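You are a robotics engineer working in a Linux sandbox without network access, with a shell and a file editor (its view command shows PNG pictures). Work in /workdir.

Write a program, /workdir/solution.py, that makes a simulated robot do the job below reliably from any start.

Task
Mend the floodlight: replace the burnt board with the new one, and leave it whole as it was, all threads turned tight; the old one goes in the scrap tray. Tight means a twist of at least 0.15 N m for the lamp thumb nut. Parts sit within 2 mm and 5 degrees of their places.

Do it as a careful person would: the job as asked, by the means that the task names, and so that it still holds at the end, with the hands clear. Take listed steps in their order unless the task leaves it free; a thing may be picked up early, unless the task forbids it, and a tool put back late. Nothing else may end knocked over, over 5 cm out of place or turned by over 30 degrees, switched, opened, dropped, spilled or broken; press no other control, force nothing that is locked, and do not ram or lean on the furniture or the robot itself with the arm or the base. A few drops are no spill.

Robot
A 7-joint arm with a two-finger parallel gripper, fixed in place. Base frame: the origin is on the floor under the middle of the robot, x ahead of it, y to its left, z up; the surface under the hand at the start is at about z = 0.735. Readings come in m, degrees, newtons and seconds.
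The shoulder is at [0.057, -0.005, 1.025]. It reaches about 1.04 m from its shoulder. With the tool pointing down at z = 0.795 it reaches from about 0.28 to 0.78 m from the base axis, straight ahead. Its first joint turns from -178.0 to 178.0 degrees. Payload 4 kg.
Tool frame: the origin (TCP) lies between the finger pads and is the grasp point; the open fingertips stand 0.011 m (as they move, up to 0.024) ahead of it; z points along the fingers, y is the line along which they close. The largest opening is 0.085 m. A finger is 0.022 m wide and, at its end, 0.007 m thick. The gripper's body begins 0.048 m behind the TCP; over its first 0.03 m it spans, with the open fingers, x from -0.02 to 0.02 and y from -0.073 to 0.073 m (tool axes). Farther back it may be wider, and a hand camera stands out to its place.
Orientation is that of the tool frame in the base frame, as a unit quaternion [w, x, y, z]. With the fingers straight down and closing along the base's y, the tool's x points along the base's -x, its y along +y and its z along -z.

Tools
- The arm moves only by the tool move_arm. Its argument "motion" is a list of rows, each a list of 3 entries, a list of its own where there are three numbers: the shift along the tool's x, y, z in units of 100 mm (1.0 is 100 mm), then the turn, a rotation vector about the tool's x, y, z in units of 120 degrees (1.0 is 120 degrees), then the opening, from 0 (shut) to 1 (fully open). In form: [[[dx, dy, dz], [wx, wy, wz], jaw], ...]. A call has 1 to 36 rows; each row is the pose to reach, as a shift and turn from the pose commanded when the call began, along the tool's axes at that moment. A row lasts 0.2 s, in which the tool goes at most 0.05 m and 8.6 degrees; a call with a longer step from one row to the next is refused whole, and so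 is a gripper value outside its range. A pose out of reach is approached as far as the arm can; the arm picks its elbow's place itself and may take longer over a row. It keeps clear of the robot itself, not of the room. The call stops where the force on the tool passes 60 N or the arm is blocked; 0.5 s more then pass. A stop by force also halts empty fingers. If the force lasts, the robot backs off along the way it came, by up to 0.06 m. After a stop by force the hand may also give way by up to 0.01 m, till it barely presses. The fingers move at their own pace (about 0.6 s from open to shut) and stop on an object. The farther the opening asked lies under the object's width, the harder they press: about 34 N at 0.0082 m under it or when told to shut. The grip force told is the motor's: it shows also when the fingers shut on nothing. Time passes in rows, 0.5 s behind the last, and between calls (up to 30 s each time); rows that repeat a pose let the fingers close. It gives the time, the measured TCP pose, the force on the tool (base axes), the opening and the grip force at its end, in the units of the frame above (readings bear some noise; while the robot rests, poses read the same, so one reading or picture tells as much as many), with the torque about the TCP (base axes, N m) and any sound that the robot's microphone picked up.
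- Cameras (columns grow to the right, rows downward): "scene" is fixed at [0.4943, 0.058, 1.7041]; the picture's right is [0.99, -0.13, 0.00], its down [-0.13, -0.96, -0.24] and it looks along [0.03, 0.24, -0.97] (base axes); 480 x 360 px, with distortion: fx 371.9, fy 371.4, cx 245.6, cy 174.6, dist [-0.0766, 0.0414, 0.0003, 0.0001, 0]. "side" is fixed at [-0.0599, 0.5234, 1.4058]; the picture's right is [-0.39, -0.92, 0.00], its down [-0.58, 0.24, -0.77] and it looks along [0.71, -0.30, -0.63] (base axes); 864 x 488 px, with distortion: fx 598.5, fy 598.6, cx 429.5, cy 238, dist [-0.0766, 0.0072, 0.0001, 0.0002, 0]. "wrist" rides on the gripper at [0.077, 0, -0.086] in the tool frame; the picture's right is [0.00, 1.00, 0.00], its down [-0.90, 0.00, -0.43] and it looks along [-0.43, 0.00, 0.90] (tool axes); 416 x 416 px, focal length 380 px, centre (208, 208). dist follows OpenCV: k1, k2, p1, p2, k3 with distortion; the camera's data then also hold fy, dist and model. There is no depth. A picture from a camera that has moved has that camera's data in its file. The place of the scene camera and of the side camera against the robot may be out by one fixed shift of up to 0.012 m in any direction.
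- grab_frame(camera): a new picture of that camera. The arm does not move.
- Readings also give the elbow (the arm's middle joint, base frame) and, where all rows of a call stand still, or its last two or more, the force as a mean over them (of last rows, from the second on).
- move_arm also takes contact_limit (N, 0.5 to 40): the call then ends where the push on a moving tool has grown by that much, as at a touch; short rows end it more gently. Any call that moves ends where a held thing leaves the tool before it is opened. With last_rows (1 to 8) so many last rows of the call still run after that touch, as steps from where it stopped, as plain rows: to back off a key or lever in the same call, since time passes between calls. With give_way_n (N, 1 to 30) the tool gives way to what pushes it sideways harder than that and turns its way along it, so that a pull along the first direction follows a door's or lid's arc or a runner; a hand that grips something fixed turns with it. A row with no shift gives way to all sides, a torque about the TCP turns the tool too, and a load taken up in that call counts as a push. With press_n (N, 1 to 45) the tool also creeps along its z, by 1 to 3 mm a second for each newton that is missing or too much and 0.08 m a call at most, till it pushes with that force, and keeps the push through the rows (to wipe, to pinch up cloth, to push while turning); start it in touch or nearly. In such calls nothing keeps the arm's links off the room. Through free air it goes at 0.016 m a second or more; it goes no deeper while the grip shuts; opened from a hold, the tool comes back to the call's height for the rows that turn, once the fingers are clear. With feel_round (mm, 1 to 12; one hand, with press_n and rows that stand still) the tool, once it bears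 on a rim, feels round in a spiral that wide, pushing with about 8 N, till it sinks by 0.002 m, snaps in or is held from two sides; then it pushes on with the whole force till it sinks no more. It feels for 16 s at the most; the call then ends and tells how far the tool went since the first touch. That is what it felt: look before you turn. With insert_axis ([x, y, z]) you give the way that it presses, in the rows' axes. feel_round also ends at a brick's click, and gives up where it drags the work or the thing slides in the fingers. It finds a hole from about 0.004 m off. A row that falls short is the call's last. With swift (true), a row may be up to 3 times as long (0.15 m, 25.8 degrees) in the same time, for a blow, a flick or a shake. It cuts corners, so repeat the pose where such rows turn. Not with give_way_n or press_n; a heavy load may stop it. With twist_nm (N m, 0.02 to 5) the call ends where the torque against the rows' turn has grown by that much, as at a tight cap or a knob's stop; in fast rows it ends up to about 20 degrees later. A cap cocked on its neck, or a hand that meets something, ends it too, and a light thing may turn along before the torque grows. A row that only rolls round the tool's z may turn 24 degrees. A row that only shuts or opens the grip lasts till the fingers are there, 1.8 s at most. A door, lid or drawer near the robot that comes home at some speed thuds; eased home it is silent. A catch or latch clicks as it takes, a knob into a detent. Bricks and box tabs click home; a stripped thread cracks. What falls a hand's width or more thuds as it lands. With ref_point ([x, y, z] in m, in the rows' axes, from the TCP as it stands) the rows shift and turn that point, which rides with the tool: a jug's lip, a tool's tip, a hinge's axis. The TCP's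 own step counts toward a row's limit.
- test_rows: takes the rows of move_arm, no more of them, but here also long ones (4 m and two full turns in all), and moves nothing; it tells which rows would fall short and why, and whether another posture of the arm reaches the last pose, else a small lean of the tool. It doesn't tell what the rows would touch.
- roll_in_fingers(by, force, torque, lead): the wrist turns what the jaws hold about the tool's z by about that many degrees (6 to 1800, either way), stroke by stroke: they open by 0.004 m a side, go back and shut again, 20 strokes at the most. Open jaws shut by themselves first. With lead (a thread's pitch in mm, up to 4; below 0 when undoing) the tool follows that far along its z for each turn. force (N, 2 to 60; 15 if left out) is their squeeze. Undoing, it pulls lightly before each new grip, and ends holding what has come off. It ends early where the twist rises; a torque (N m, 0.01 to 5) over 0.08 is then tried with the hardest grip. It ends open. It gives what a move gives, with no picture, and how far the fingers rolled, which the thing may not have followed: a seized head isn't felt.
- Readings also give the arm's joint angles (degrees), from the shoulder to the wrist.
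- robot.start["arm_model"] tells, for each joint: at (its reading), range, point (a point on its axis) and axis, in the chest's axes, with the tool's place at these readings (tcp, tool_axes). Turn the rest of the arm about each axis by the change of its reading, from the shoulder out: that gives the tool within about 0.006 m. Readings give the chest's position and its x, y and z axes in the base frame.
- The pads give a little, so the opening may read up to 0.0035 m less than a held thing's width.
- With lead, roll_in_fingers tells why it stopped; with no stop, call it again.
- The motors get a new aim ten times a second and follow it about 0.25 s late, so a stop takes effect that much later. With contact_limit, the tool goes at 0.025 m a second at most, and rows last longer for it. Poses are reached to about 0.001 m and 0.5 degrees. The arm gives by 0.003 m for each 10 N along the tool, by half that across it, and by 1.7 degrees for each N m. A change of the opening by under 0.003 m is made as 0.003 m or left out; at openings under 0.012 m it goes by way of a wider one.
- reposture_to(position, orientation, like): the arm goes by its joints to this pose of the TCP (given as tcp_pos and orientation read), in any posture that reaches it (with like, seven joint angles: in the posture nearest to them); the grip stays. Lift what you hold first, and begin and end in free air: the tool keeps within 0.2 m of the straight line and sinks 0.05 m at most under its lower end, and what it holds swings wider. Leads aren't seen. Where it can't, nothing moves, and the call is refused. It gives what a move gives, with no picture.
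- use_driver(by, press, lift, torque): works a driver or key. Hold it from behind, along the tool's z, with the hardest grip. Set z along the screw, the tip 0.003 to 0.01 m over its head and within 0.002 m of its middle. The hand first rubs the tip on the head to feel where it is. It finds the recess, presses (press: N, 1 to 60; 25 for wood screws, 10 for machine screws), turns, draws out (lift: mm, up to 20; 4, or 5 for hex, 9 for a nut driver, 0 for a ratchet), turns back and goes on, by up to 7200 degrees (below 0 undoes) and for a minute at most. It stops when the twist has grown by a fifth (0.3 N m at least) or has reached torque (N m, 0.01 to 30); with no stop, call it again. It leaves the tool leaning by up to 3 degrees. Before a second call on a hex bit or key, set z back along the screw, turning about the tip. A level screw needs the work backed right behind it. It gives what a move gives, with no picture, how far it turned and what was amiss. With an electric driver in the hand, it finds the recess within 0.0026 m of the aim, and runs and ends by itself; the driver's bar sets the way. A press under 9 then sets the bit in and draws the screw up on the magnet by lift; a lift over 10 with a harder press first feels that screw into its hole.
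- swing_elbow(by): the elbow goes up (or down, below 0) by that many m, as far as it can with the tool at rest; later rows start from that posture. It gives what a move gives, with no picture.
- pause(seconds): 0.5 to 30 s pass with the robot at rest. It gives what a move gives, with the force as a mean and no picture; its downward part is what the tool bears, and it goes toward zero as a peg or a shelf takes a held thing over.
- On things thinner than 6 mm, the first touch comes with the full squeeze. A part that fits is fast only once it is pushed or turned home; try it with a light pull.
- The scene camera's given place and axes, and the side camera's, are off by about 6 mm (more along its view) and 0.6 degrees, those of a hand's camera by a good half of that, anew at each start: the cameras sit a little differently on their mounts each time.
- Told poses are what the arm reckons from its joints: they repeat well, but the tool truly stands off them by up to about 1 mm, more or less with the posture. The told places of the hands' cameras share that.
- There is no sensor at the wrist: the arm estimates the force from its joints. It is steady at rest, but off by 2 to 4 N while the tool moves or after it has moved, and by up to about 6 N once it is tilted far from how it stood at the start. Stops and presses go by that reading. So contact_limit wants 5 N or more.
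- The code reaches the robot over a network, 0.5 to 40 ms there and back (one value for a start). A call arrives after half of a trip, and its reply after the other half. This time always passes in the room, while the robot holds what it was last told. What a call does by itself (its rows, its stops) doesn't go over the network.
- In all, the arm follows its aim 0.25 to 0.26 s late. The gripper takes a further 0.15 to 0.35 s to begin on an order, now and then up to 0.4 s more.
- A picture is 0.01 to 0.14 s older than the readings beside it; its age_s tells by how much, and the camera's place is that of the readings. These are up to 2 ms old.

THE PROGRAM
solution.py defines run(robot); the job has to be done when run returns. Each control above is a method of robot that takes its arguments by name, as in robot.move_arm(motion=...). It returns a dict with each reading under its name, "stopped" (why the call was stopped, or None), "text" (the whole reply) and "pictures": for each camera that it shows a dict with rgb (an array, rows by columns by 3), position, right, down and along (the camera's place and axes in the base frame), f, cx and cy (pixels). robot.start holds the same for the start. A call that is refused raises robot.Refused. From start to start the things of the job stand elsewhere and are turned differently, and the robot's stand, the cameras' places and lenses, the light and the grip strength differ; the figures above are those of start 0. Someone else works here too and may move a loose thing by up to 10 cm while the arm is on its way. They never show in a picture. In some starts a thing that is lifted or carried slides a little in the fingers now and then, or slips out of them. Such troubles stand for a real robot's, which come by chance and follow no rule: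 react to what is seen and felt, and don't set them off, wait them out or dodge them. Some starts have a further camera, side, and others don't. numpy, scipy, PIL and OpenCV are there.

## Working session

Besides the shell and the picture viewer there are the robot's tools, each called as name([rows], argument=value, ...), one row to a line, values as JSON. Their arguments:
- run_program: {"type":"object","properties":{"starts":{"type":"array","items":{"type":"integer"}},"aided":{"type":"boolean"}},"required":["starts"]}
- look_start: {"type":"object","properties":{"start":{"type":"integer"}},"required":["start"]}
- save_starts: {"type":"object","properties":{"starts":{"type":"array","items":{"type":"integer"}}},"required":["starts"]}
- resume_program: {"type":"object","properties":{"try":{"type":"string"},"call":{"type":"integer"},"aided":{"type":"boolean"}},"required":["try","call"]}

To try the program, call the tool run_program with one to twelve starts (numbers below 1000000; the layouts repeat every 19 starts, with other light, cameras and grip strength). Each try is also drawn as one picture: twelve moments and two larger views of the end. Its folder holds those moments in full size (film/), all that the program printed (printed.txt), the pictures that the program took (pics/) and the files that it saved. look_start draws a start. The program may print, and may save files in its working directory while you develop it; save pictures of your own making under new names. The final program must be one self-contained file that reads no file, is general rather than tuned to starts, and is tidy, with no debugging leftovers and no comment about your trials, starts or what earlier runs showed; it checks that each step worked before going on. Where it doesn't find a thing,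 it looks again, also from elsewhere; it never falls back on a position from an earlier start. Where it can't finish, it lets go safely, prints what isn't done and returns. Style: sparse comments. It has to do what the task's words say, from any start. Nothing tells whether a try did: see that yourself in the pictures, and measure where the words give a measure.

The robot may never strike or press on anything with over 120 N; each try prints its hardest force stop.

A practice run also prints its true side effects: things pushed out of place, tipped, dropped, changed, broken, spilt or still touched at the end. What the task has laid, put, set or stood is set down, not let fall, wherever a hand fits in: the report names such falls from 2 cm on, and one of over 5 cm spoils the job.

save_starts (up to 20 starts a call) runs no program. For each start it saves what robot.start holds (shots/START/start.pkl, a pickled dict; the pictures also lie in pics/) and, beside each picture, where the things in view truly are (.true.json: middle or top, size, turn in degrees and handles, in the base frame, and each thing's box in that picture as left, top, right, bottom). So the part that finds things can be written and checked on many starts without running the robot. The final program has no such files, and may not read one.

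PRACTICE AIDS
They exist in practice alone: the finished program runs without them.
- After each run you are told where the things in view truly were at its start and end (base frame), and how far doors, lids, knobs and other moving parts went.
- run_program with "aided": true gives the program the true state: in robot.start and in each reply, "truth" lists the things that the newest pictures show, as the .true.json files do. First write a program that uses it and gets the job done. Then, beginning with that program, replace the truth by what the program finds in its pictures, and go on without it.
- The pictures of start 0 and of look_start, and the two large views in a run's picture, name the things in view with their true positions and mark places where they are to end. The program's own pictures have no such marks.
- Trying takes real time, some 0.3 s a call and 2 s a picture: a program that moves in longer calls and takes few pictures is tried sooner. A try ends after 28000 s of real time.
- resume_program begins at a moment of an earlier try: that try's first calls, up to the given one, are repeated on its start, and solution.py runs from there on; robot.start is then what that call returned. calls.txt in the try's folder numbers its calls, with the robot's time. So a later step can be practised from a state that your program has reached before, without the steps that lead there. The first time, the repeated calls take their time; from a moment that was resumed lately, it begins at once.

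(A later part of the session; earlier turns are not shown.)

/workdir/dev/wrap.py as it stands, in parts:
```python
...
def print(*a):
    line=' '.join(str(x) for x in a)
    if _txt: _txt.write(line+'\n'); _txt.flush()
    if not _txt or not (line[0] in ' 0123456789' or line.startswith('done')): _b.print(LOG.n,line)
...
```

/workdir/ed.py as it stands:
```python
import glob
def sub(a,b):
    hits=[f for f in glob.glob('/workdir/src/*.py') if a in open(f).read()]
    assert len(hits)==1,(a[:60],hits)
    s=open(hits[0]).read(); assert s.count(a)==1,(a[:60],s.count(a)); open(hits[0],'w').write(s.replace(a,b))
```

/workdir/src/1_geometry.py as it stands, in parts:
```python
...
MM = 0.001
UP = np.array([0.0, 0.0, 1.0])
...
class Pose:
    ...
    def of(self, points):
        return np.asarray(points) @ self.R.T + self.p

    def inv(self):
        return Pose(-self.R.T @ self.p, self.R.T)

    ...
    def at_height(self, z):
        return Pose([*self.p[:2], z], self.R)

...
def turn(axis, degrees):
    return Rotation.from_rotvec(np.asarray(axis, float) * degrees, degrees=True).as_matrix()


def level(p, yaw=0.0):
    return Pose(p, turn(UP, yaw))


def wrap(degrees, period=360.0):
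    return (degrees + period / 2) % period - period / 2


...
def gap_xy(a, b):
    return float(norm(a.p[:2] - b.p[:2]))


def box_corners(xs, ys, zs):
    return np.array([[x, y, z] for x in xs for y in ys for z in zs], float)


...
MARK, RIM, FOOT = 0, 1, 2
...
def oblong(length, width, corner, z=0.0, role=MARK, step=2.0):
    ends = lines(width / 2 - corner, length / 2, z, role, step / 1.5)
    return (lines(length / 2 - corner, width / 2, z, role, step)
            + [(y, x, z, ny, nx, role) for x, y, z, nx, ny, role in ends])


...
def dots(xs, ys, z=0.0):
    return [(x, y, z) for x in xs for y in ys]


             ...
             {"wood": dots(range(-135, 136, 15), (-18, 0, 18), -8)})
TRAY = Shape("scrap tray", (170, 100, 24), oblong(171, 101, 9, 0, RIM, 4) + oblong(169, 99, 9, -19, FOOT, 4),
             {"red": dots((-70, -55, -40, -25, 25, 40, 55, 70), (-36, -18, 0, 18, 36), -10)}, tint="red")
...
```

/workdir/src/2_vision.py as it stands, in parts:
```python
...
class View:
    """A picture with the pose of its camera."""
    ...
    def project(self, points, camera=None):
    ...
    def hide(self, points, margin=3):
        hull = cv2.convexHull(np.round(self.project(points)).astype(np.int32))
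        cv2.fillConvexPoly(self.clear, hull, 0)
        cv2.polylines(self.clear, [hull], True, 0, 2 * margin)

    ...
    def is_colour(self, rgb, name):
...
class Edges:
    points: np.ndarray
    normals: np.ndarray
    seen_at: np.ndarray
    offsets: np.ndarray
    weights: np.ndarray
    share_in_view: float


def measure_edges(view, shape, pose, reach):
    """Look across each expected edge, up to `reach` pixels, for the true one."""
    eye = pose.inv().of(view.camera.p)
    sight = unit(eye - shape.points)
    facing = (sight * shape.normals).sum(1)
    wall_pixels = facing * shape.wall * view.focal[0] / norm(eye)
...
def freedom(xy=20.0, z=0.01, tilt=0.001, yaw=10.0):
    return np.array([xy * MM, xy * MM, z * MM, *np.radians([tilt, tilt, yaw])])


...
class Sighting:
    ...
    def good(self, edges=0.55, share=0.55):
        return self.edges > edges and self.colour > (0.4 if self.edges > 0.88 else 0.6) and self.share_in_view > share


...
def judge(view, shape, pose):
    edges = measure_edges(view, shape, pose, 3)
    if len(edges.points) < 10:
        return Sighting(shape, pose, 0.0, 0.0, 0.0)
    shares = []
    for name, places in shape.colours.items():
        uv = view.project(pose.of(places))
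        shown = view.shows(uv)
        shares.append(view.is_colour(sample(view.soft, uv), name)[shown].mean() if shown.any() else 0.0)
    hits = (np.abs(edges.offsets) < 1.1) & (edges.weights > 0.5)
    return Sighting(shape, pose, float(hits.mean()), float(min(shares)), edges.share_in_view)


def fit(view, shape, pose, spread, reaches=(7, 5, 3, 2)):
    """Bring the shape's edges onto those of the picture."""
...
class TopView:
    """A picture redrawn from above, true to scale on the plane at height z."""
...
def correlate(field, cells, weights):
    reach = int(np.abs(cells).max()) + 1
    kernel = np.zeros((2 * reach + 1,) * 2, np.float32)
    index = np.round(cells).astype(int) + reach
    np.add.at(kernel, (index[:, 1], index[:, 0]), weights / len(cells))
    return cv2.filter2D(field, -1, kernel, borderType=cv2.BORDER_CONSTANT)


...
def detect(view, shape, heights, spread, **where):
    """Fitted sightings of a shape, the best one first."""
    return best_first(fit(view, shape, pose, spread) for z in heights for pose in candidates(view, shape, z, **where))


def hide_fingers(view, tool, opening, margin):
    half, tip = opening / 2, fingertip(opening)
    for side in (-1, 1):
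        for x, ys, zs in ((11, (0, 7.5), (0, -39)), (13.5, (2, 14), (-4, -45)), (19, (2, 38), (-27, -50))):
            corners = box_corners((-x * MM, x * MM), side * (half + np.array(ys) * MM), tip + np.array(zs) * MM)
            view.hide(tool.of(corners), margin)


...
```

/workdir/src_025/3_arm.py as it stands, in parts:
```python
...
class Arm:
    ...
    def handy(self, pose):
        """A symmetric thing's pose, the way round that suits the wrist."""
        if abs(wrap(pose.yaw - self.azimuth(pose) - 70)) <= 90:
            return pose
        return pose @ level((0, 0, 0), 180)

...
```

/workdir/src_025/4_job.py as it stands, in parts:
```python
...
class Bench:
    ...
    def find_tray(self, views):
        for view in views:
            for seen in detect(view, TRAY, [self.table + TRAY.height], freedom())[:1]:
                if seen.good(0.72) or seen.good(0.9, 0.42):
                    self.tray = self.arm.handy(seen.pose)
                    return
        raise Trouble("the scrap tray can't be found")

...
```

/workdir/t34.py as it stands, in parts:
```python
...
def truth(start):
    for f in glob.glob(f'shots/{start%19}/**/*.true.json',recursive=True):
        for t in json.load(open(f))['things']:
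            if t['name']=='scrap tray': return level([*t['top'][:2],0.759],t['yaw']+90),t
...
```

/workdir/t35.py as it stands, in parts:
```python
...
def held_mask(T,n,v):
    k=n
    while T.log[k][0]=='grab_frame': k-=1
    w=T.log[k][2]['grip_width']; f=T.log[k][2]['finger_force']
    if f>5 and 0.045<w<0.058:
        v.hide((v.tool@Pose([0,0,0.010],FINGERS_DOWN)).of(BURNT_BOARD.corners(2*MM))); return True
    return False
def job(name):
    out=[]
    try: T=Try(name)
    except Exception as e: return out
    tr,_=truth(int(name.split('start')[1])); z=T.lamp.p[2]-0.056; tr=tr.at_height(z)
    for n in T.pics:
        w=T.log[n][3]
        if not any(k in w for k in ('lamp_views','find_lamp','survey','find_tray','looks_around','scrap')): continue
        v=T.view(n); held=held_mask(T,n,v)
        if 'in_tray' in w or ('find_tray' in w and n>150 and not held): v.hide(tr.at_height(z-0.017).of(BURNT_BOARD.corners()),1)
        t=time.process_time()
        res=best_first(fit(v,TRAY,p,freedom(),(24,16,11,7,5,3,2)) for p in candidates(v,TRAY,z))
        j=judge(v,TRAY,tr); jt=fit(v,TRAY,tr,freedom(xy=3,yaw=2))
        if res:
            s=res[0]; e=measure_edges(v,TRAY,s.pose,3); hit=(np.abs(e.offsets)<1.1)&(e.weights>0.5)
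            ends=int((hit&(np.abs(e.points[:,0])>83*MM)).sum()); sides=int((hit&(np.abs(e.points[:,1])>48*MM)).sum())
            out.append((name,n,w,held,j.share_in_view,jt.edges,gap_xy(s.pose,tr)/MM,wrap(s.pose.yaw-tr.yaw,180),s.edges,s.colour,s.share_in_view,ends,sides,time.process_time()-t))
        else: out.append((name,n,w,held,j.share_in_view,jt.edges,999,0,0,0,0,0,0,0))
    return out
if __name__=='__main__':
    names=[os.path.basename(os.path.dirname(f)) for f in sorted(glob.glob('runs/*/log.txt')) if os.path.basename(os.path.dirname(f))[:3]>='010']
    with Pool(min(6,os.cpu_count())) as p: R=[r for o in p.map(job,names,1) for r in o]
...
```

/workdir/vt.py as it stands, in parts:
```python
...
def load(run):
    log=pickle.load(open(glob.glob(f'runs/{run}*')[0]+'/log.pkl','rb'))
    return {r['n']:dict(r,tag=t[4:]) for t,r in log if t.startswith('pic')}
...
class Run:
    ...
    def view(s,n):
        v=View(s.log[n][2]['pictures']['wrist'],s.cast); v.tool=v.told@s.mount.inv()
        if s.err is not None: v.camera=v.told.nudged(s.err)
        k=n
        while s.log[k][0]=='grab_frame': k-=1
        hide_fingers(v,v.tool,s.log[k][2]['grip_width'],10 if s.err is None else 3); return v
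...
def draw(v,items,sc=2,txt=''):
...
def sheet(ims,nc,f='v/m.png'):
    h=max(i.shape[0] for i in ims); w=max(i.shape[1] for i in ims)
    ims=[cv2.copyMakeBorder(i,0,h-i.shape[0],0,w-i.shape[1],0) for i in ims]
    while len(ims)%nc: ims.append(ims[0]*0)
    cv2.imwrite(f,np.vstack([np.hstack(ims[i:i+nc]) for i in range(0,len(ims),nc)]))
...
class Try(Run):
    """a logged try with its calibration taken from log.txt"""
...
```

```bash
cd /workdir && cat > t36.py <<'E'
import pickle,numpy as np
R=pickle.load(open('tray.pkl','rb'))
A=np.array([r[3:] for r in R],float)
held,vis,et,err,dy,e,c,sh,ends,sides,t=A.T
right=(err<6)&(np.abs(dy)<4)
print('true-pose e by visibility')
for lo,hi in((0.08,.2),(.2,.35),(.35,.5),(.5,.7),(.7,1.01)):
    m=(vis>=lo)&(vis<hi)
    print(lo,hi,m.sum(),'e_true',np.percentile(et[m],[1,5,25,50]).round(2),'right',right[m].mean().round(2), 'held',held[m].sum())
for th,s0,en in((0.72,.55,0),(0.8,.3,6),(0.85,.3,8),(.8,.35,8),(.8,.4,8),(0.85,.25,6)):
    ok=(e>th)&(c>0.6)&(sh>s0)&(ends>=en)&(sides>=en)
    print(th,s0,en,'accepted',ok.sum(),'wrong',(ok&~right).sum(),'err',np.percentile(err[ok],[50,95,99]).round(1))
ok=(e>.8)&(c>0.6)&(sh>.3)&(ends>=6)&(sides>=6)
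for r,o,g in zip(R,ok,right):
    if o and not g: print('WRONG',r[0],r[1],r[2][-25:],np.round(r[3:],2))
for r,o,v in zip(R,ok,vis):
    if not o and v>0.62: print('MISS',r[0],r[1],r[2][-25:],np.round(r[3:],2))
E
python3 t36.py | cut -c1-170 | head -90
```

```text
true-pose e by visibility
0.08 0.2 86 e_true [0.   0.57 0.82 1.  ] right 0.02 held 18.0
0.2 0.35 142 e_true [0.51 0.68 0.83 0.97] right 0.44 held 31.0
0.35 0.5 92 e_true [0.66 0.74 0.89 0.98] right 0.89 held 16.0
0.5 0.7 108 e_true [0.6  0.71 0.8  0.94] right 0.96 held 4.0
0.7 1.01 278 e_true [0.09 0.14 0.89 0.99] right 0.88 held 0.0
0.72 0.55 0 accepted 318 wrong 28 err [ 1.2 47.8 48.7]
0.8 0.3 6 accepted 432 wrong 39 err [ 1.3 48.3 77.1]
0.85 0.3 8 accepted 392 wrong 32 err [ 1.2 47.8 51.9]
0.8 0.35 8 accepted 395 wrong 38 err [ 1.3 48.4 77.2]
0.8 0.4 8 accepted 370 wrong 34 err [ 1.3 48.2 77.1]
0.85 0.25 6 accepted 430 wrong 54 err [ 1.3 48.  56. ]
WRONG 012_start42 21 tray>looks_around>look_at [ 0.    0.34  0.92 48.22 89.49  0.86  1.    0.36 31.   13.    0.56]
WRONG 013_start53 397 cate>looks_around>look_at [ 0.    1.    0.56 21.44  0.21  0.99  0.65  1.   63.   77.    0.63]
WRONG 013_start53 399 cate>looks_around>look_at [ 0.    0.87  0.34 22.22  0.17  0.92  0.62  0.75 32.   66.    0.56]
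WRONG 013_start53 401 cate>looks_around>look_at [ 0.    1.    0.44 22.29  0.29  0.99  0.62  1.   63.   76.    0.46]
WRONG 013_start53 408 cate>looks_around>look_at [ 0.    1.    0.55 21.38  0.17  1.    0.62  1.   64.   77.    0.64]
WRONG 013_start53 420 cate>looks_around>look_at [ 0.    0.99  0.12 47.81  1.05  1.    0.65  1.   64.   77.    0.63]
WRONG 013_start53 422 cate>looks_around>look_at [ 0.    0.91  0.11 48.53  0.98  0.97  0.69  0.68 32.   61.    0.63]
WRONG 013_start53 424 cate>looks_around>look_at [ 0.    1.    0.16 48.71  1.14  0.99  0.62  1.   62.   77.    0.63]
WRONG 013_start53 430 cate>looks_around>look_at [ 0.    1.    0.11 47.61  1.06  1.    0.62  0.92 60.   70.    0.65]
WRONG 013_start53 440 cate>looks_around>look_at [ 0.    0.94  0.1  47.78  1.04  1.    0.65  1.   64.   77.    0.63]
WRONG 013_start53 442 cate>looks_around>look_at [ 0.    0.91  0.12 48.38  1.    0.96  0.67  0.68 32.   60.    0.63]
WRONG 013_start53 444 cate>looks_around>look_at [ 0.    1.    0.18 48.59  1.17  1.    0.62  1.   63.   77.    0.63]
WRONG 013_start53 452 cate>looks_around>look_at [ 0.    1.    0.14 47.51  1.09  1.    0.62  0.9  58.   69.    0.67]
WRONG 013_start53 462 cate>looks_around>look_at [ 0.    0.91  0.13 48.05  1.06  1.    0.65  1.   64.   77.    0.63]
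WRONG 013_start53 464 cate>looks_around>look_at [ 0.    0.94  0.1  48.5   1.    0.94  0.65  0.69 32.   60.    0.63]
WRONG 013_start53 466 cate>looks_around>look_at [ 0.    1.    0.17 48.64  1.04  1.    0.62  1.   63.   77.    0.62]
WRONG 013_start53 472 cate>looks_around>look_at [ 0.    1.    0.14 47.21  1.13  1.    0.62  0.92 59.   71.    0.64]
WRONG 013_start53 482 cate>looks_around>look_at [ 0.    0.91  0.13 47.77  1.04  1.    0.68  1.   64.   77.    0.62]
WRONG 013_start53 484 cate>looks_around>look_at [ 0.    0.94  0.16 48.71  1.02  0.94  0.65  0.69 32.   60.    0.63]
WRONG 013_start53 486 cate>looks_around>look_at [ 0.    1.    0.18 48.57  1.08  1.    0.62  1.   63.   77.    0.62]
WRONG 013_start53 492 cate>looks_around>look_at [ 0.    1.    0.14 47.61  1.07  1.    0.62  0.92 59.   71.    0.65]
WRONG 013_start53 502 cate>looks_around>look_at [ 0.    0.91  0.12 47.66  1.    0.99  0.68  1.   63.   77.    0.46]
WRONG 013_start53 504 cate>looks_around>look_at [ 0.    0.95  0.12 48.61  1.03  0.93  0.65  0.7  32.   61.    0.46]
WRONG 013_start53 506 cate>looks_around>look_at [ 0.    1.    0.17 48.64  1.11  0.99  0.62  1.   63.   76.    0.46]
WRONG 013_start53 512 cate>looks_around>look_at [ 0.    1.    0.13 47.64  1.09  1.    0.62  0.92 59.   71.    0.48]
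WRONG 013_start53 524 cate>looks_around>look_at [0.00e+00 8.90e-01 6.00e-02 7.53e+01 8.80e-01 1.00e+00 6.80e-01 9.60e-01
 5.90e+01 7.60e+01 5.80e-01]
WRONG 013_start53 526 cate>looks_around>look_at [0.000e+00 9.500e-01 4.000e-02 7.588e+01 8.100e-01 1.000e+00 7.300e-01
 6.100e-01 3.200e+01 5.400e+01 6.100e-01]
WRONG 013_start53 528 cate>looks_around>look_at [0.00e+00 1.00e+00 4.00e-02 7.59e+01 1.01e+00 9.90e-01 6.20e-01 1.00e+00
 6.30e+01 7.70e+01 6.20e-01]
WRONG 014_start56 191 tray>looks_around>look_at [ 1.    0.32  1.   14.15  0.85  1.    1.    0.37  9.   43.    0.67]
WRONG 016_start59 121 cate>looks_around>look_at [ 0.    0.29  1.   55.52 89.57  0.84  1.    0.36 30.   13.    0.49]
WRONG 017_start101 21 tray>looks_around>look_at [  0.     0.53   0.76  47.87 -89.57   0.86   0.8    0.49  27.    32.
   0.6 ]
WRONG 017_start61 168 tray>looks_around>look_at [ 1.    0.25  1.   78.25 -0.6   0.8   1.    0.44 19.   30.    0.56]
WRONG 021_start59 307 cate>looks_around>look_at [ 0.    0.35  1.   49.62 89.72  1.    0.7   0.35 31.   18.    0.65]
WRONG 021_start61 184 tray>looks_around>look_at [ 1.    0.28  1.   91.78 -0.56  0.84  1.    0.41 17.   31.    0.67]
WRONG 022_start101 26 tray>looks_around>look_at [  0.     0.53   0.77  48.83 -89.26   0.84   0.8    0.49  27.    30.
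   0.84]
WRONG 022_start61 197 tray>looks_around>look_at [ 1.    0.28  1.   91.85 -0.47  0.88  1.    0.4  18.   31.    0.63]
WRONG 022_start61 205 tray>looks_around>look_at [ 1.    0.29  1.   91.94 -0.45  0.84  1.    0.44 22.   29.    0.64]
WRONG 026_start118 181 tray>looks_around>look_at [ 1.    0.33  1.   77.04 -0.65  0.8   1.    0.44 19.   30.    0.48]
WRONG 026_start118 187 tray>looks_around>look_at [ 1.    0.37  1.   77.14 -0.67  0.83  1.    0.45 22.   30.    0.47]
MISS 010_start6 14 survey>measure_lamp [ 0.    0.62  0.79  1.48  0.35  0.79  0.83  0.63 28.   42.    0.35]
MISS 010_start6 20 survey>look_at [ 0.    1.    0.68  1.41 -0.07  0.68  0.92  1.   31.   64.    0.53]
MISS 011_start33 15 survey>measure_lamp [ 0.    0.7   0.79  1.01 -0.35  0.79  0.78  0.71 34.   45.    0.43]
MISS 012_start33 15 survey>measure_lamp [ 0.    0.7   0.77  1.09 -0.45  0.77  0.78  0.71 32.   45.    0.45]
MISS 013_start52 21 survey>look_at [ 0.    0.82  0.8   2.74 -0.65  0.8   0.82  0.87 40.   57.    0.75]
MISS 013_start53 344 cate>looks_around>look_at [0.00e+00 7.50e-01 1.00e+00 1.71e+00 1.00e-02 1.00e+00 5.70e-01 7.50e-01
 3.20e+01 7.40e+01 5.40e-01]
MISS 013_start53 356 cate>looks_around>look_at [0.00e+00 1.00e+00 1.00e+00 1.26e+00 2.00e-02 1.00e+00 5.50e-01 1.00e+00
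 6.30e+01 7.70e+01 5.20e-01]
MISS 013_start53 364 cate>looks_around>look_at [0.00e+00 7.50e-01 1.00e+00 1.82e+00 3.00e-02 1.00e+00 5.70e-01 7.60e-01
 3.20e+01 7.50e+01 5.30e-01]
MISS 013_start53 386 cate>looks_around>look_at [0.00e+00 7.40e-01 1.00e+00 1.63e+00 4.00e-02 1.00e+00 5.70e-01 7.50e-01
 3.20e+01 7.40e+01 6.00e-01]
MISS 013_start53 410 cate>looks_around>look_at [ 0.    0.75  0.5  20.3   0.25  1.    0.57  0.72 32.   70.    0.71]
MISS 013_start53 432 cate>looks_around>look_at [ 0.    0.75  0.29 46.65  0.91  1.    0.57  0.64 30.   60.    0.71]
MISS 013_start53 454 cate>looks_around>look_at [ 0.    0.74  0.3  46.5   0.96  1.    0.56  0.62 30.   58.    0.7 ]
MISS 013_start53 474 cate>looks_around>look_at [ 0.    0.74  0.29 46.58  0.91  1.    0.57  0.61 29.   57.    0.7 ]
MISS 013_start53 494 cate>looks_around>look_at [ 0.    0.74  0.27 46.72  0.89  1.    0.56  0.63 30.   59.    0.7 ]
MISS 013_start53 514 cate>looks_around>look_at [ 0.    0.74  0.32 46.87  0.93  1.    0.57  0.62 29.   58.    0.58]
MISS 014_start60 21 survey>look_at [ 0.    0.66  0.77  2.26 -0.24  0.78  0.94  0.66 31.   42.    0.82]
MISS 016_start59 70 cate>looks_around>look_at [ 0.    1.    0.77  0.31 -0.57  0.77  1.    1.   32.   76.    0.5 ]
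MISS 021_start59 317 cate>looks_around>look_at [ 0.    1.    0.99  0.4  -0.3   0.99  0.55  1.   62.   77.    0.59]
MISS 021_start59 319 cate>looks_around>look_at [ 0.    0.8   0.89  1.11 -0.35  0.89  0.54  0.8  32.   68.    0.84]
MISS 021_start59 328 cate>looks_around>look_at [ 0.    0.89  0.99  0.73 -0.43  0.99  0.54  0.89 62.   62.    0.69]
MISS 021_start59 417 cate>looks_around>look_at [ 0.    0.7   1.    2.11 -0.44  1.    0.53  0.7  32.   66.    0.66]
MISS 022_start106 183 tray>looks_around>look_at [ 0.    1.    0.79  0.2   0.14  0.79  1.    1.   34.   77.    0.68]
MISS 022_start61 484 cate>looks_around>look_at [ 0.    0.73  1.    2.09 -0.24  1.    0.55  0.73 32.   71.    0.57]
MISS 022_start61 486 cate>looks_around>look_at [ 0.    0.69  1.    1.66 -0.36  1.    0.55  0.7  35.   63.    0.8 ]
MISS 022_start61 493 cate>looks_around>look_at [ 0.    0.71  1.    1.69 -0.27  1.    0.5   0.7  32.   66.    0.77]
MISS 023_start107 20 y>measure_lamp>lamp_views [ 0.    0.81  0.6   0.92  0.85  0.57  0.88  0.82 33.   32.    0.41]
MISS 023_start111 19 y>measure_lamp>lamp_views [ 0.    0.7   0.79  1.64  0.27  0.79  0.95  0.72 53.   28.    0.49]
```

```bash
cd /workdir && cat > t37.py <<'E'
from vt import *
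from t34 import truth
R=pickle.load(open('tray.pkl','rb'))
sel=[r for r in R if r[4]>0.75 and r[6]<4 and r[0][:3] in ('010','011','012','014','017','022','023','026')]
rows=[]; cur=None
for r in sel:
    if cur!=r[0]: T=Try(r[0]); cur=r[0]; tr=truth(int(cur.split('start')[1]))[0].at_height(T.lamp.p[2]-0.056)
    v=T.view(r[1]); s=fit(v,TRAY,tr,freedom()); e=measure_edges(v,TRAY,s.pose,5)
    eye=s.pose.inv().of(v.camera.p)
    for p,a,o,w in zip(e.points,e.normals,e.offsets,e.weights):
        if w<.5: continue
        end=abs(p[0])>.083; n=np.array([np.sign(p[0]),0,0]) if end else np.array([0,np.sign(p[1]),0])
        d=(v.project(s.pose.of(p+n*MM))-v.project(s.pose.of(p)))@a
        rows.append((end,((eye-p)@n)/eye[2],o/d,o*np.sign(d)))
a=np.array(rows)
for end in (0,1):
  for lo in np.arange(-0.8,0.9,0.1):
    s=a[(a[:,0]==end)&(a[:,1]>=lo)&(a[:,1]<lo+0.1)]
    if len(s)>20: print(end,f'{lo+0.05:.2f} n{len(s)} mm {np.percentile(s[:,2],[10,50,90]).round(1)} px {np.percentile(s[:,3],[10,50,90]).round(1)}')
E
python3 t37.py
```

```text
0 -0.75 n736 mm [-1.1 -0.5 -0.1] px [-0.8 -0.3 -0.1]
0 -0.65 n78 mm [-0.9 -0.6 -0.2] px [-0.6 -0.4 -0.2]
0 -0.55 n156 mm [-0.9 -0.5 -0.3] px [-0.9 -0.5 -0.3]
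0 -0.45 n1052 mm [-0.6 -0.2  0.1] px [-0.6 -0.2  0.1]
0 -0.35 n624 mm [-0.3  0.1  0.3] px [-0.3  0.1  0.3]
0 -0.25 n78 mm [-0.6 -0.4 -0.2] px [-0.7 -0.4 -0.2]
0 -0.05 n185 mm [-0.4 -0.2 -0. ] px [-0.5 -0.3 -0. ]
0 0.05 n715 mm [-0.2  0.1  0.2] px [-0.2  0.1  0.3]
0 0.15 n912 mm [-0.3 -0.2 -0. ] px [-0.4 -0.3 -0. ]
0 0.25 n38 mm [-0.6 -0.3 -0.1] px [-0.7 -0.4 -0.2]
0 0.35 n76 mm [-0.6 -0.3 -0.1] px [-0.5 -0.3 -0.1]
0 0.45 n275 mm [-0.8 -0.5 -0.2] px [-0.6 -0.4 -0.2]
0 0.55 n1231 mm [-2.4 -0.4 -0. ] px [-2.  -0.3 -0. ]
0 0.65 n342 mm [-0.6 -0.2  0. ] px [-0.4 -0.2  0. ]
0 0.75 n546 mm [-0.6 -0.2  0.3] px [-0.4 -0.1  0.3]
0 0.85 n49 mm [-3.3  0.1  0.4] px [-3.7  0.1  0.5]
1 -0.65 n295 mm [-0.6 -0.4 -0.1] px [-0.5 -0.3 -0.1]
1 -0.55 n819 mm [-0.9 -0.1  0.2] px [-0.8 -0.1  0.2]
1 -0.45 n1033 mm [-0.7 -0.4  0. ] px [-0.6 -0.3  0. ]
1 -0.35 n1088 mm [-0.9 -0.4 -0.2] px [-0.8 -0.4 -0.1]
1 -0.25 n1017 mm [-0.7 -0.4 -0.2] px [-0.8 -0.4 -0.2]
1 -0.15 n751 mm [-0.7 -0.3 -0.1] px [-0.6 -0.3 -0.1]
1 -0.05 n1411 mm [-0.6 -0.3 -0. ] px [-0.6 -0.3 -0. ]
1 0.05 n1020 mm [-0.3 -0.   0.2] px [-0.3 -0.   0.3]
1 0.15 n217 mm [-0.4 -0.1  0.1] px [-0.4 -0.1  0.1]
1 0.25 n155 mm [-1.4 -0.4  0. ] px [-1.3 -0.4  0. ]
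```

```bash
cd /workdir && python3 - <<'E'
from ed import sub
sub("oblong(171, 101, 9, 0, RIM, 4) + oblong(169, 99, 9, -19, FOOT, 4)","oblong(170.4, 100.4, 9, 0, RIM, 4) + oblong(168.4, 98.4, 9, -19, FOOT, 4)")
sub('''def hide_fingers(''','''def detect_tray(view, z, near):
    """The tray's pose, if enough of it shows to fix it; the search starts where it covers most red."""
    cell, radius = 4 * MM, 0.5
    top = TopView(view, z - 10 * MM, cell, near[:2] - radius, near[:2] + radius)
    paint = np.float32(top.shown * (2 * view.is_colour(top.image, "red") - 1))
    area = np.array(dots(range(-87, 88, 2), range(-51, 52, 2))) * MM
    scores = np.array([correlate(paint, (area @ turn(UP, yaw).T)[:, :2] / cell, 1.0) for yaw in range(0, 180, 5)])
    k, row, col = np.unravel_index(scores.argmax(), scores.shape)
    guess = level([*(top.low + cell * np.array([col, row])), z], 5.0 * k)
    seen = fit(view, TRAY, guess, freedom(), (16, 11, 7, 5, 3, 2))
    edges = measure_edges(view, TRAY, seen.pose, 3)
    on_ends = np.abs(edges.points[edges.hits, 0]) > TRAY.length / 2 - 2 * MM
    return seen.pose if seen.good(0.72, 0.3) and min(on_ends.sum(), (~on_ends).sum()) > 8 else None


def hide_fingers(''')
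sub('''    share_in_view: float


def measure_edges''','''    share_in_view: float

    @property
    def hits(self):
        return (np.abs(self.offsets) < 1.1) & (self.weights > 0.5)


def measure_edges''')
sub('''    hits = (np.abs(edges.offsets) < 1.1) & (edges.weights > 0.5)
    return Sighting(shape, pose, float(hits.mean()),''','''    return Sighting(shape, pose, float(edges.hits.mean()),''')
sub('''            for seen in detect(view, TRAY, [self.table + TRAY.height], freedom())[:1]:
                if seen.good(0.72) or seen.good(0.9, 0.42):
                    self.tray = self.arm.handy(seen.pose)
                    return
''','''            pose = detect_tray(view, self.table + TRAY.height, self.lamp.p)
            if pose:
                self.tray = self.arm.handy(pose)
                return
''')
s=open('t35.py').read()
a=s.index("        res=best_first"); b=s.index("    return out\nif")
s=s[:a]+'''        p=detect_tray(v,z,T.lamp.p); t=time.process_time()-t
        j=judge(v,TRAY,tr); jt=fit(v,TRAY,tr,freedom(xy=3,yaw=2))
        if p:
            s=judge(v,TRAY,p)
            out.append((name,n,w,held,j.share_in_view,jt.edges,gap_xy(p,tr)/MM,wrap(p.yaw-tr.yaw,180),s.edges,s.colour,s.share_in_view,t))
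        else: out.append((name,n,w,held,j.share_in_view,jt.edges,999,0,0,0,0,t))
'''+s[b:]
s=s.replace("[:3]>='010']","[:3]>='010' and '013_start53' not in f]").replace('tray.pkl','tray2.pkl')
open('t38.py','w').write(s)
E
cat > t39.py <<'E'
import pickle,numpy as np
np.set_printoptions(suppress=True,linewidth=200)
R=pickle.load(open('tray2.pkl','rb'))
A=np.array([r[3:] for r in R],float)
held,vis,et,err,dy,e,c,sh,t=A.T
ok=err<999; right=(err<6)&(np.abs(dy)<4)
for lo,hi in((0,.08),(0.08,.2),(.2,.3),(.3,.4),(.4,.5),(.5,.7),(.7,1.01)):
    m=(vis>=lo)&(vis<hi)
    print(lo,hi,m.sum(),'found',ok[m].sum(),'wrong',(ok&~right)[m].sum(),'held',held[m].sum(),(ok*held)[m].sum())
print('err',np.percentile(err[ok],[50,95,99,100]).round(1),'t',t.mean())
for r,o,g in zip(R,ok,right):
    if o and not g: print('WRONG',r[0],r[1],r[2][-25:],np.round(r[3:],2))
for r,o,v in zip(R,ok,vis):
    if not o and v>0.5: print('MISS',r[0],r[1],r[2][-25:],np.round(r[3:],2))
E
time python3 t38.py && python3 t39.py
```

```text
70 801
0 0.08 151 found 1 wrong 1 held 9.0 1.0
0.08 0.2 78 found 0 wrong 0 held 17.0 0.0
0.2 0.3 93 found 2 wrong 1 held 11.0 0.0
0.3 0.4 89 found 64 wrong 12 held 32.0 26.0
0.4 0.5 52 found 41 wrong 2 held 5.0 5.0
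0.5 0.7 108 found 94 wrong 3 held 4.0 4.0
0.7 1.01 230 found 224 wrong 0 held 0.0 0.0
err [  1.3   4.4  49.6 301.1] t 0.2728785513021225
WRONG 011_start21 21 rvey>looks_around>look_at [  0.     0.34   0.87  51.18 -89.36   1.     1.     0.3    0.27]
WRONG 014_start56 191 tray>looks_around>look_at [ 1.    0.32  1.   13.6   0.44  1.    1.    0.37  0.37]
WRONG 016_start56 21 tray>looks_around>look_at [ 0.    0.34  0.64 92.83 -0.16  0.75  1.    0.32  0.22]
WRONG 016_start59 160 cate>looks_around>look_at [ 0.    0.32  0.82 42.41 89.47  1.    1.    0.3   0.32]
WRONG 016_start59 172 cate>looks_around>look_at [ 0.    0.32  0.85 42.84 89.51  1.    1.    0.3   0.32]
WRONG 017_start100 7 y>measure_lamp>lamp_views [  0.     0.27   1.    48.21 -89.37   1.     1.     0.3    0.23]
WRONG 017_start101 21 tray>looks_around>look_at [  0.     0.53   0.77  47.85 -89.56   0.87   0.8    0.5    0.31]
WRONG 017_start102 21 survey>look_at [ 0.    0.57  0.77 48.74 89.43  0.76  0.9   0.42  0.22]
WRONG 021_start59 293 cate>looks_around>look_at [ 0.    0.39  1.   49.56 89.8   1.    0.5   0.36  0.24]
WRONG 021_start59 307 cate>looks_around>look_at [ 0.    0.35  1.   49.62 89.71  1.    0.7   0.36  0.24]
WRONG 021_start59 348 cate>looks_around>look_at [ 0.    0.38  1.   49.21 89.73  1.    0.5   0.36  0.26]
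WRONG 021_start59 362 cate>looks_around>look_at [ 0.    0.38  1.   49.46 89.79  1.    0.5   0.36  0.29]
WRONG 021_start59 393 cate>looks_around>look_at [ 0.    0.41  1.   49.54 89.76  1.    0.5   0.38  0.22]
WRONG 021_start59 423 cate>looks_around>look_at [ 0.    0.3   0.91 45.6  89.7   1.    1.    0.3   0.22]
WRONG 021_start59 431 cate>looks_around>look_at [ 0.    0.39  1.   49.39 89.81  1.    0.5   0.36  0.23]
WRONG 021_start59 445 cate>looks_around>look_at [ 0.    0.4   1.   49.07 89.83  1.    0.5   0.37  0.21]
WRONG 022_start101 26 tray>looks_around>look_at [  0.     0.53   0.76  48.91 -89.11   0.85   0.8    0.49   0.28]
WRONG 023_start59 26 rvey>looks_around>look_at [ 0.    0.3   0.89 46.17 89.81  1.    1.    0.3   0.21]
WRONG 026_start118 191 tray>looks_around>look_at [  1.     0.     0.   301.1    6.34   0.8    1.     0.36   0.3 ]
MISS 011_start28 15 survey>measure_lamp [  0.     0.69   0.81 999.     0.     0.     0.     0.     0.33]
MISS 011_start28 21 survey>look_at [  0.     0.92   0.85 999.     0.     0.     0.     0.     0.31]
MISS 011_start33 15 survey>measure_lamp [  0.     0.71   0.69 999.     0.     0.     0.     0.     0.34]
MISS 011_start37 21 survey>look_at [  0.     0.61   0.86 999.     0.     0.     0.     0.     0.24]
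MISS 012_start28 21 survey>look_at [  0.     0.92   0.86 999.     0.     0.     0.     0.     0.24]
MISS 012_start29 15 survey>measure_lamp [  0.     0.52   0.62 999.     0.     0.     0.     0.     0.33]
MISS 012_start33 15 survey>measure_lamp [  0.     0.71   0.68 999.     0.     0.     0.     0.     0.26]
MISS 013_start50 15 survey>measure_lamp [  0.     0.86   0.81 999.     0.     0.     0.     0.     0.23]
MISS 013_start51 15 survey>measure_lamp [  0.     0.53   0.77 999.     0.     0.     0.     0.     0.29]
MISS 013_start52 15 survey>measure_lamp [  0.     0.55   0.73 999.     0.     0.     0.     0.     0.22]
MISS 013_start54 15 survey>measure_lamp [  0.     0.55   0.78 999.     0.     0.     0.     0.     0.42]
MISS 014_start56 15 survey>measure_lamp [  0.     0.57   0.78 999.     0.     0.     0.     0.     0.33]
MISS 016_start56 15 survey>measure_lamp [  0.     0.55   0.78 999.     0.     0.     0.     0.     0.23]
MISS 016_start59 156 cate>looks_around>look_at [  0.     0.59   0.67 999.     0.     0.     0.     0.     0.32]
MISS 017_start104 21 survey>look_at [  0.     0.99   0.87 999.     0.     0.     0.     0.     0.25]
MISS 021_start56 15 y>measure_lamp>lamp_views [  0.     0.53   0.77 999.     0.     0.     0.     0.     0.21]
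MISS 021_start59 379 cate>looks_around>look_at [  0.     0.55   1.   999.     0.     0.     0.     0.     0.22]
MISS 022_start105 20 y>measure_lamp>lamp_views [  0.     0.55   0.65 999.     0.     0.     0.     0.     0.21]
MISS 022_start105 26 rvey>looks_around>look_at [  0.     0.5    0.59 999.     0.     0.     0.     0.     0.25]
MISS 022_start105 28 survey>look_at [  0.     0.51   0.76 999.     0.     0.     0.     0.     0.34]
real	2m10.582s
user	4m8.548s
sys	0m1.892s
```

```bash
cd /workdir && python3 - <<'E'
from ed import sub
sub('''    """The tray's pose, if enough of it shows to fix it; the search starts where it covers most red."""''','''    """The tray's pose, if three of its sides show; the search starts where it would cover most red."""''')
sub('''    on_ends = np.abs(edges.points[edges.hits, 0]) > TRAY.length / 2 - 2 * MM
    return seen.pose if seen.good(0.72, 0.3) and min(on_ends.sum(), (~on_ends).sum()) > 8 else None
''','''    outward = edges.points[edges.hits, :2] / [TRAY.length / 2, TRAY.width / 2]
    per_side = (np.hstack([outward, -outward]) > 0.97).sum(0)
    return seen.pose if seen.good(0.78, 0.3) and (per_side > 5).sum() >= 3 else None
''')
sub('''            pose = detect_tray(view, self.table + TRAY.height, self.lamp.p)
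''','''            view.hide(self.lamp.of(box_corners((-62, 62), (-28, 28), (-76, 8)) * MM))
            pose = detect_tray(view, self.table + TRAY.height, self.lamp.p)
''')
s=open('t38.py').read()
s=s.replace("        t=time.process_time()\n","        v.hide(T.lamp.of(box_corners((-62, 62), (-28, 28), (-76, 8)) * MM))\n        t=time.process_time()\n")
open('t38.py','w').write(s)
E
time python3 t38.py && python3 t39.py
```

```text
70 801
0 0.08 159 found 0 wrong 0 held 9.0 0.0
0.08 0.2 107 found 0 wrong 0 held 17.0 0.0
0.2 0.3 104 found 1 wrong 0 held 12.0 0.0
0.3 0.4 86 found 43 wrong 1 held 31.0 26.0
0.4 0.5 50 found 30 wrong 0 held 5.0 5.0
0.5 0.7 94 found 74 wrong 0 held 4.0 4.0
0.7 1.01 201 found 201 wrong 0 held 0.0 0.0
err [ 1.2  2.8  3.8 13.6] t 0.2812184744307114
WRONG 014_start56 191 tray>looks_around>look_at [ 1.    0.32  1.   13.6   0.44  1.    1.    0.37  0.3 ]
MISS 010_start16 6 survey>measure_lamp [  0.     0.55   1.   999.     0.     0.     0.     0.     0.3 ]
MISS 011_start33 15 survey>measure_lamp [  0.     0.55   0.87 999.     0.     0.     0.     0.     0.24]
MISS 012_start33 15 survey>measure_lamp [  0.     0.55   0.87 999.     0.     0.     0.     0.     0.23]
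MISS 013_start54 7 survey>measure_lamp [  0.     0.51   1.   999.     0.     0.     0.     0.     0.23]
MISS 016_start59 156 cate>looks_around>look_at [  0.     0.59   0.67 999.     0.     0.     0.     0.     0.31]
MISS 021_start59 379 cate>looks_around>look_at [  0.     0.55   1.   999.     0.     0.     0.     0.     0.33]
MISS 022_start59 299 cate>looks_around>look_at [  0.     0.5    1.   999.     0.     0.     0.     0.     0.33]
MISS 022_start59 309 cate>looks_around>look_at [  0.     0.5    1.   999.     0.     0.     0.     0.     0.36]
MISS 022_start59 319 cate>looks_around>look_at [  0.     0.5    1.   999.     0.     0.     0.     0.     0.33]
MISS 022_start59 329 cate>looks_around>look_at [  0.     0.5    1.   999.     0.     0.     0.     0.     0.35]
MISS 022_start59 339 cate>looks_around>look_at [  0.     0.5    1.   999.     0.     0.     0.     0.     0.28]
MISS 022_start59 349 cate>looks_around>look_at [  0.     0.5    1.   999.     0.     0.     0.     0.     0.32]
MISS 022_start59 359 cate>looks_around>look_at [  0.     0.52   1.   999.     0.     0.     0.     0.     0.32]
MISS 022_start59 369 cate>looks_around>look_at [  0.     0.5    1.   999.     0.     0.     0.     0.     0.32]
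MISS 022_start59 379 cate>looks_around>look_at [  0.     0.51   1.   999.     0.     0.     0.     0.     0.3 ]
MISS 022_start59 389 cate>looks_around>look_at [  0.     0.5    1.   999.     0.     0.     0.     0.     0.23]
MISS 022_start59 399 cate>looks_around>look_at [  0.     0.51   1.   999.     0.     0.     0.     0.     0.23]
MISS 022_start59 409 cate>looks_around>look_at [  0.     0.51   1.   999.     0.     0.     0.     0.     0.25]
MISS 022_start59 419 cate>looks_around>look_at [  0.     0.5    1.   999.     0.     0.     0.     0.     0.25]
MISS 022_start59 429 cate>looks_around>look_at [  0.     0.5    1.   999.     0.     0.     0.     0.     0.23]
real	2m13.518s
user	4m15.400s
sys	0m3.037s
```

```bash
cd /workdir && python3 - <<'E'
from t38 import *
ims=[]
for name,ns in (('014_start56',(191,)),('026_start118',(181,184,187))):
  T=Try(name); tr,_=truth(int(name.split('start')[1])); z=T.lamp.p[2]-0.056; tr=tr.at_height(z)
  for n in ns:
    v=T.view(n); held_mask(T,n,v); p=detect_tray(v,z,T.lamp.p)
    ims.append(draw(v,[(TRAY,p or tr)],1,f'{n} {p and (p.p-tr.p).round(4)}'))
sheet(ims,4)
E
grep -n "scrap tray\|INJ\|inject" runs/014_start56/log.txt | cut -c1-200 | head -20
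```

```text
26:      detect scrap tray 0.7s [595.1 163.7 759.2] y48.2 t0.0 e0.78 c0.86 v0.84 | [606.2 179.4 759.2] y50.5 t0.0 e0.64 c1.00 v0.82
156:INJECT 4 ['far', 20]
233:INJECT 6 ['far', 45]
289:      fit scrap tray [595.8 164.1 759.2] y48.1 t0.0 e0.28 c1.00 v0.36
292:      detect scrap tray 0.6s [606.1 180.  759.2] y51.0 t0.0 e0.63 c1.00 v0.38 | [592.3 163.1 759.2] y46.7 t0.0 e0.64 c0.88 v0.37
295:      detect scrap tray 0.6s [615.5 185.2 759.2] y49.6 t0.0 e0.76 c1.00 v0.45 | [599.2 166.3 759.2] y49.6 t0.0 e0.76 c1.00 v0.41
298:      detect scrap tray 0.7s [606.2 176.  759.2] y48.5 t0.0 e0.83 c1.00 v0.51 | [601.6 155.6 759.2] y49.1 t0.0 e0.54 c0.91 v0.70
301:      detect scrap tray 0.6s [291.  368.2 759.2] y27.6 t0.0 e0.74 c0.43 v0.58 | [267.1 355.7 759.2] y27.5 t0.0 e0.82 c0.38 v0.53
304:      detect scrap tray 0.6s 
307:      detect scrap tray 0.5s [604.8 177.6 759.2] y51.2 t0.0 e0.61 c1.00 v0.46 | [591.7 160.  759.2] y48.3 t0.0 e0.58 c0.84 v0.42
310:      detect scrap tray 0.6s [300.1 340.5 759.2] y27.5 t0.0 e0.70 c0.36 v0.64 | [385.  399.2 759.2] y27.5 t0.0 e0.63 c0.41 v0.54
313:      detect scrap tray 0.7s [272.7 353.7 759.2] y28.0 t0.0 e0.88 c0.62 v0.50 | [292.  364.  759.2] y28.2 t0.0 e0.90 c0.52 v0.52
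316:      detect scrap tray 0.6s 
319:      detect scrap tray 0.5s [611.8 174.6 759.2] y45.3 t0.0 e0.51 c1.00 v0.50 | [593.3 160.4 759.2] y49.4 t0.0 e0.67 c0.83 v0.41
322:      detect scrap tray 0.7s [606.9 177.2 759.2] y48.2 t0.0 e0.96 c1.00 v0.49 | [622.3 194.3 759.2] y48.0 t0.0 e0.78 c0.86 v0.36
327:      fit scrap tray [607.2 177.1 759.2] y48.1 t0.0 e0.94 c1.00 v0.35
339:      detect scrap tray 0.6s [609.  176.2 759.2] y48.3 t0.0 e0.56 c1.00 v1.00 | [617.6 190.4 759.2] y46.9 t0.0 e0.58 c0.82 v1.00
342:      detect scrap tray 0.6s [609.2 175.7 759.2] y47.8 t0.0 e0.79 c1.00 v1.00 | [596.5 161.7 759.2] y47.6 t0.0 e0.49 c1.00 v1.00
343:done: lay the burnt board in the scrap tray
416:INJECT 10 ['up', 20]
```

View /workdir/v/m.png

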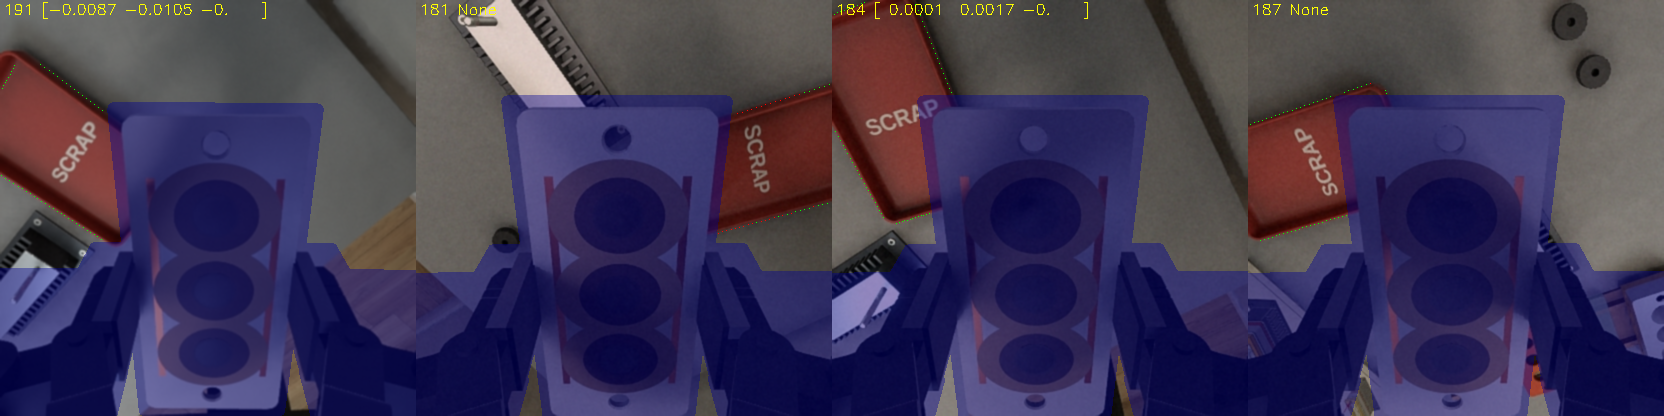

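```bash
cd /workdir && python3 - <<'E'
from ed import sub
sub("100 * np.clip((r - g) / (r + g + 20), 0, 0.3)","20 * np.clip((r - g) / (r + g + 20), 0, 0.25)")
E
python3 t38.py && python3 t39.py | head -16; sed -n 1,32p src/2_vision.py
```

```text
70 801
0 0.08 159 found 0 wrong 0 held 9.0 0.0
0.08 0.2 107 found 0 wrong 0 held 17.0 0.0
0.2 0.3 104 found 1 wrong 0 held 12.0 0.0
0.3 0.4 86 found 41 wrong 0 held 31.0 25.0
0.4 0.5 50 found 28 wrong 0 held 5.0 5.0
0.5 0.7 94 found 71 wrong 0 held 4.0 4.0
0.7 1.01 201 found 194 wrong 0 held 0.0 0.0
err [1.2 2.9 3.9 4.8] t 0.25447770121223456
MISS 010_start6 179 tray>looks_around>look_at [  0.     1.     0.65 999.     0.     0.     0.     0.     0.23]
MISS 011_start21 5 survey>measure_lamp [  0.     0.7    0.74 999.     0.     0.     0.     0.     0.22]
MISS 011_start21 170 tray>looks_around>look_at [  0.     1.     0.73 999.     0.     0.     0.     0.     0.23]
MISS 011_start33 15 survey>measure_lamp [  0.     0.55   0.87 999.     0.     0.     0.     0.     0.22]
MISS 011_start33 21 survey>look_at [  0.     0.62   0.86 999.     0.     0.     0.     0.     0.21]
MISS 012_start29 170 tray>looks_around>look_at [  0.     1.     0.75 999.     0.     0.     0.     0.     0.22]
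MISS 012_start33 15 survey>measure_lamp [  0.     0.55   0.87 999.     0.     0.     0.     0.     0.33]
MISS 012_start33 21 survey>look_at [  0.     0.6    0.87 999.     0.     0.     0.     0.     0.33]
# ---------------------------------------------------------------- vision

class View:
    """A picture with the pose of its camera."""

    def __init__(self, picture, cast=None):
        self.told = Pose(picture["position"],
                         Rotation.from_matrix(np.column_stack(
                             [picture[k] for k in ("right", "down", "along")])).as_matrix())
        self.camera = self.told
        self.focal = np.array([picture["f"], picture.get("fy", picture["f"])])
        self.centre = np.array([picture["cx"], picture["cy"]]) - 0.5
        self.dist = np.array(picture.get("dist", np.zeros(5)), float)
        raw = np.asarray(picture["rgb"], np.float32)
        self.image = cv2.GaussianBlur(raw, (0, 0), 0.8)
        self.soft = cv2.GaussianBlur(raw, (0, 0), 1.3)
        self.clear = np.ones(raw.shape[:2], np.float32)
        pixels = self.soft[::3, ::3].reshape(-1, 3)
        plain = (np.ptp(pixels, axis=1) < 0.2 * pixels.mean(1)) & (pixels.mean(1) > 60)
        self.grey = np.median(pixels[plain] if plain.sum() > 200 else pixels, axis=0)
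        self.cast = self.grey / self.grey.mean() if cast is None else cast
        # What lies under the pane shows through it, but hardly changes its greenness.
        r, g, b = np.moveaxis(np.float32(self.image / self.cast), -1, 0)
        green = 1.16 * g - 0.87 * r - 0.29 * b
        self.tints = {None: self.image,
                      "green": np.dstack([np.maximum(green, 0.3 * green - 2)] * 3),
                      "red": np.dstack([20 * np.clip((r - g) / (r + g + 20), 0, 0.25)] * 3)}
        self.noise = {tint: float(np.median(norm(np.diff(image, axis=1), axis=2))) + 0.3
                      for tint, image in self.tints.items()}

    def project(self, points, camera=None):
        camera = camera or self.camera
```

```bash
cd /workdir && python3 - <<'E'
from t38 import *
ims=[]
for name,n in (('010_start6',179),('011_start21',170),('012_start29',170),('014_start56',191)):
    T=Try(name); tr,_=truth(int(name.split('start')[1])); z=T.lamp.p[2]-0.056; tr=tr.at_height(z)
    v=T.view(n); held_mask(T,n,v); s=fit(v,TRAY,tr,freedom())
    print(name,v.noise,v.cast, View(T.log[n][2]['pictures']['wrist']).cast)
    ims.append(draw(v,[(TRAY,s.pose)],1,fs(s)[-20:]))
    r,g,b=np.moveaxis(v.image/v.cast,-1,0); red=(r-g)/(r+g+20)
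    ims.append(cv2.cvtColor(np.clip(red*500+30,0,255).astype('u1'),cv2.COLOR_GRAY2BGR))
sheet(ims,4)
E
```

```text
010_start6 {None: 1.0999966144561768, 'green': 0.6164401650428772, 'red': 0.3} [0.97041005 1.0218061  1.0077839 ] [0.9658874 1.0212845 1.0128281]
011_start21 {None: 1.942043709754944, 'green': 1.0461764812469483, 'red': 0.32441801875829696} [1.0074028  1.0113024  0.98129493] [1.0138047  1.0117109  0.97448456]
012_start29 {None: 0.9773762702941895, 'green': 0.5522020041942597, 'red': 0.3179338678717613} [1.0058373  1.0112345  0.98292816] [1.0086889  1.0084723  0.98283863]
014_start56 {None: 1.082263994216919, 'green': 0.550507265329361, 'red': 0.30895991921424865} [1.0013653 1.008351  0.9902838] [1.0014335 1.0100646 0.9885017]
```

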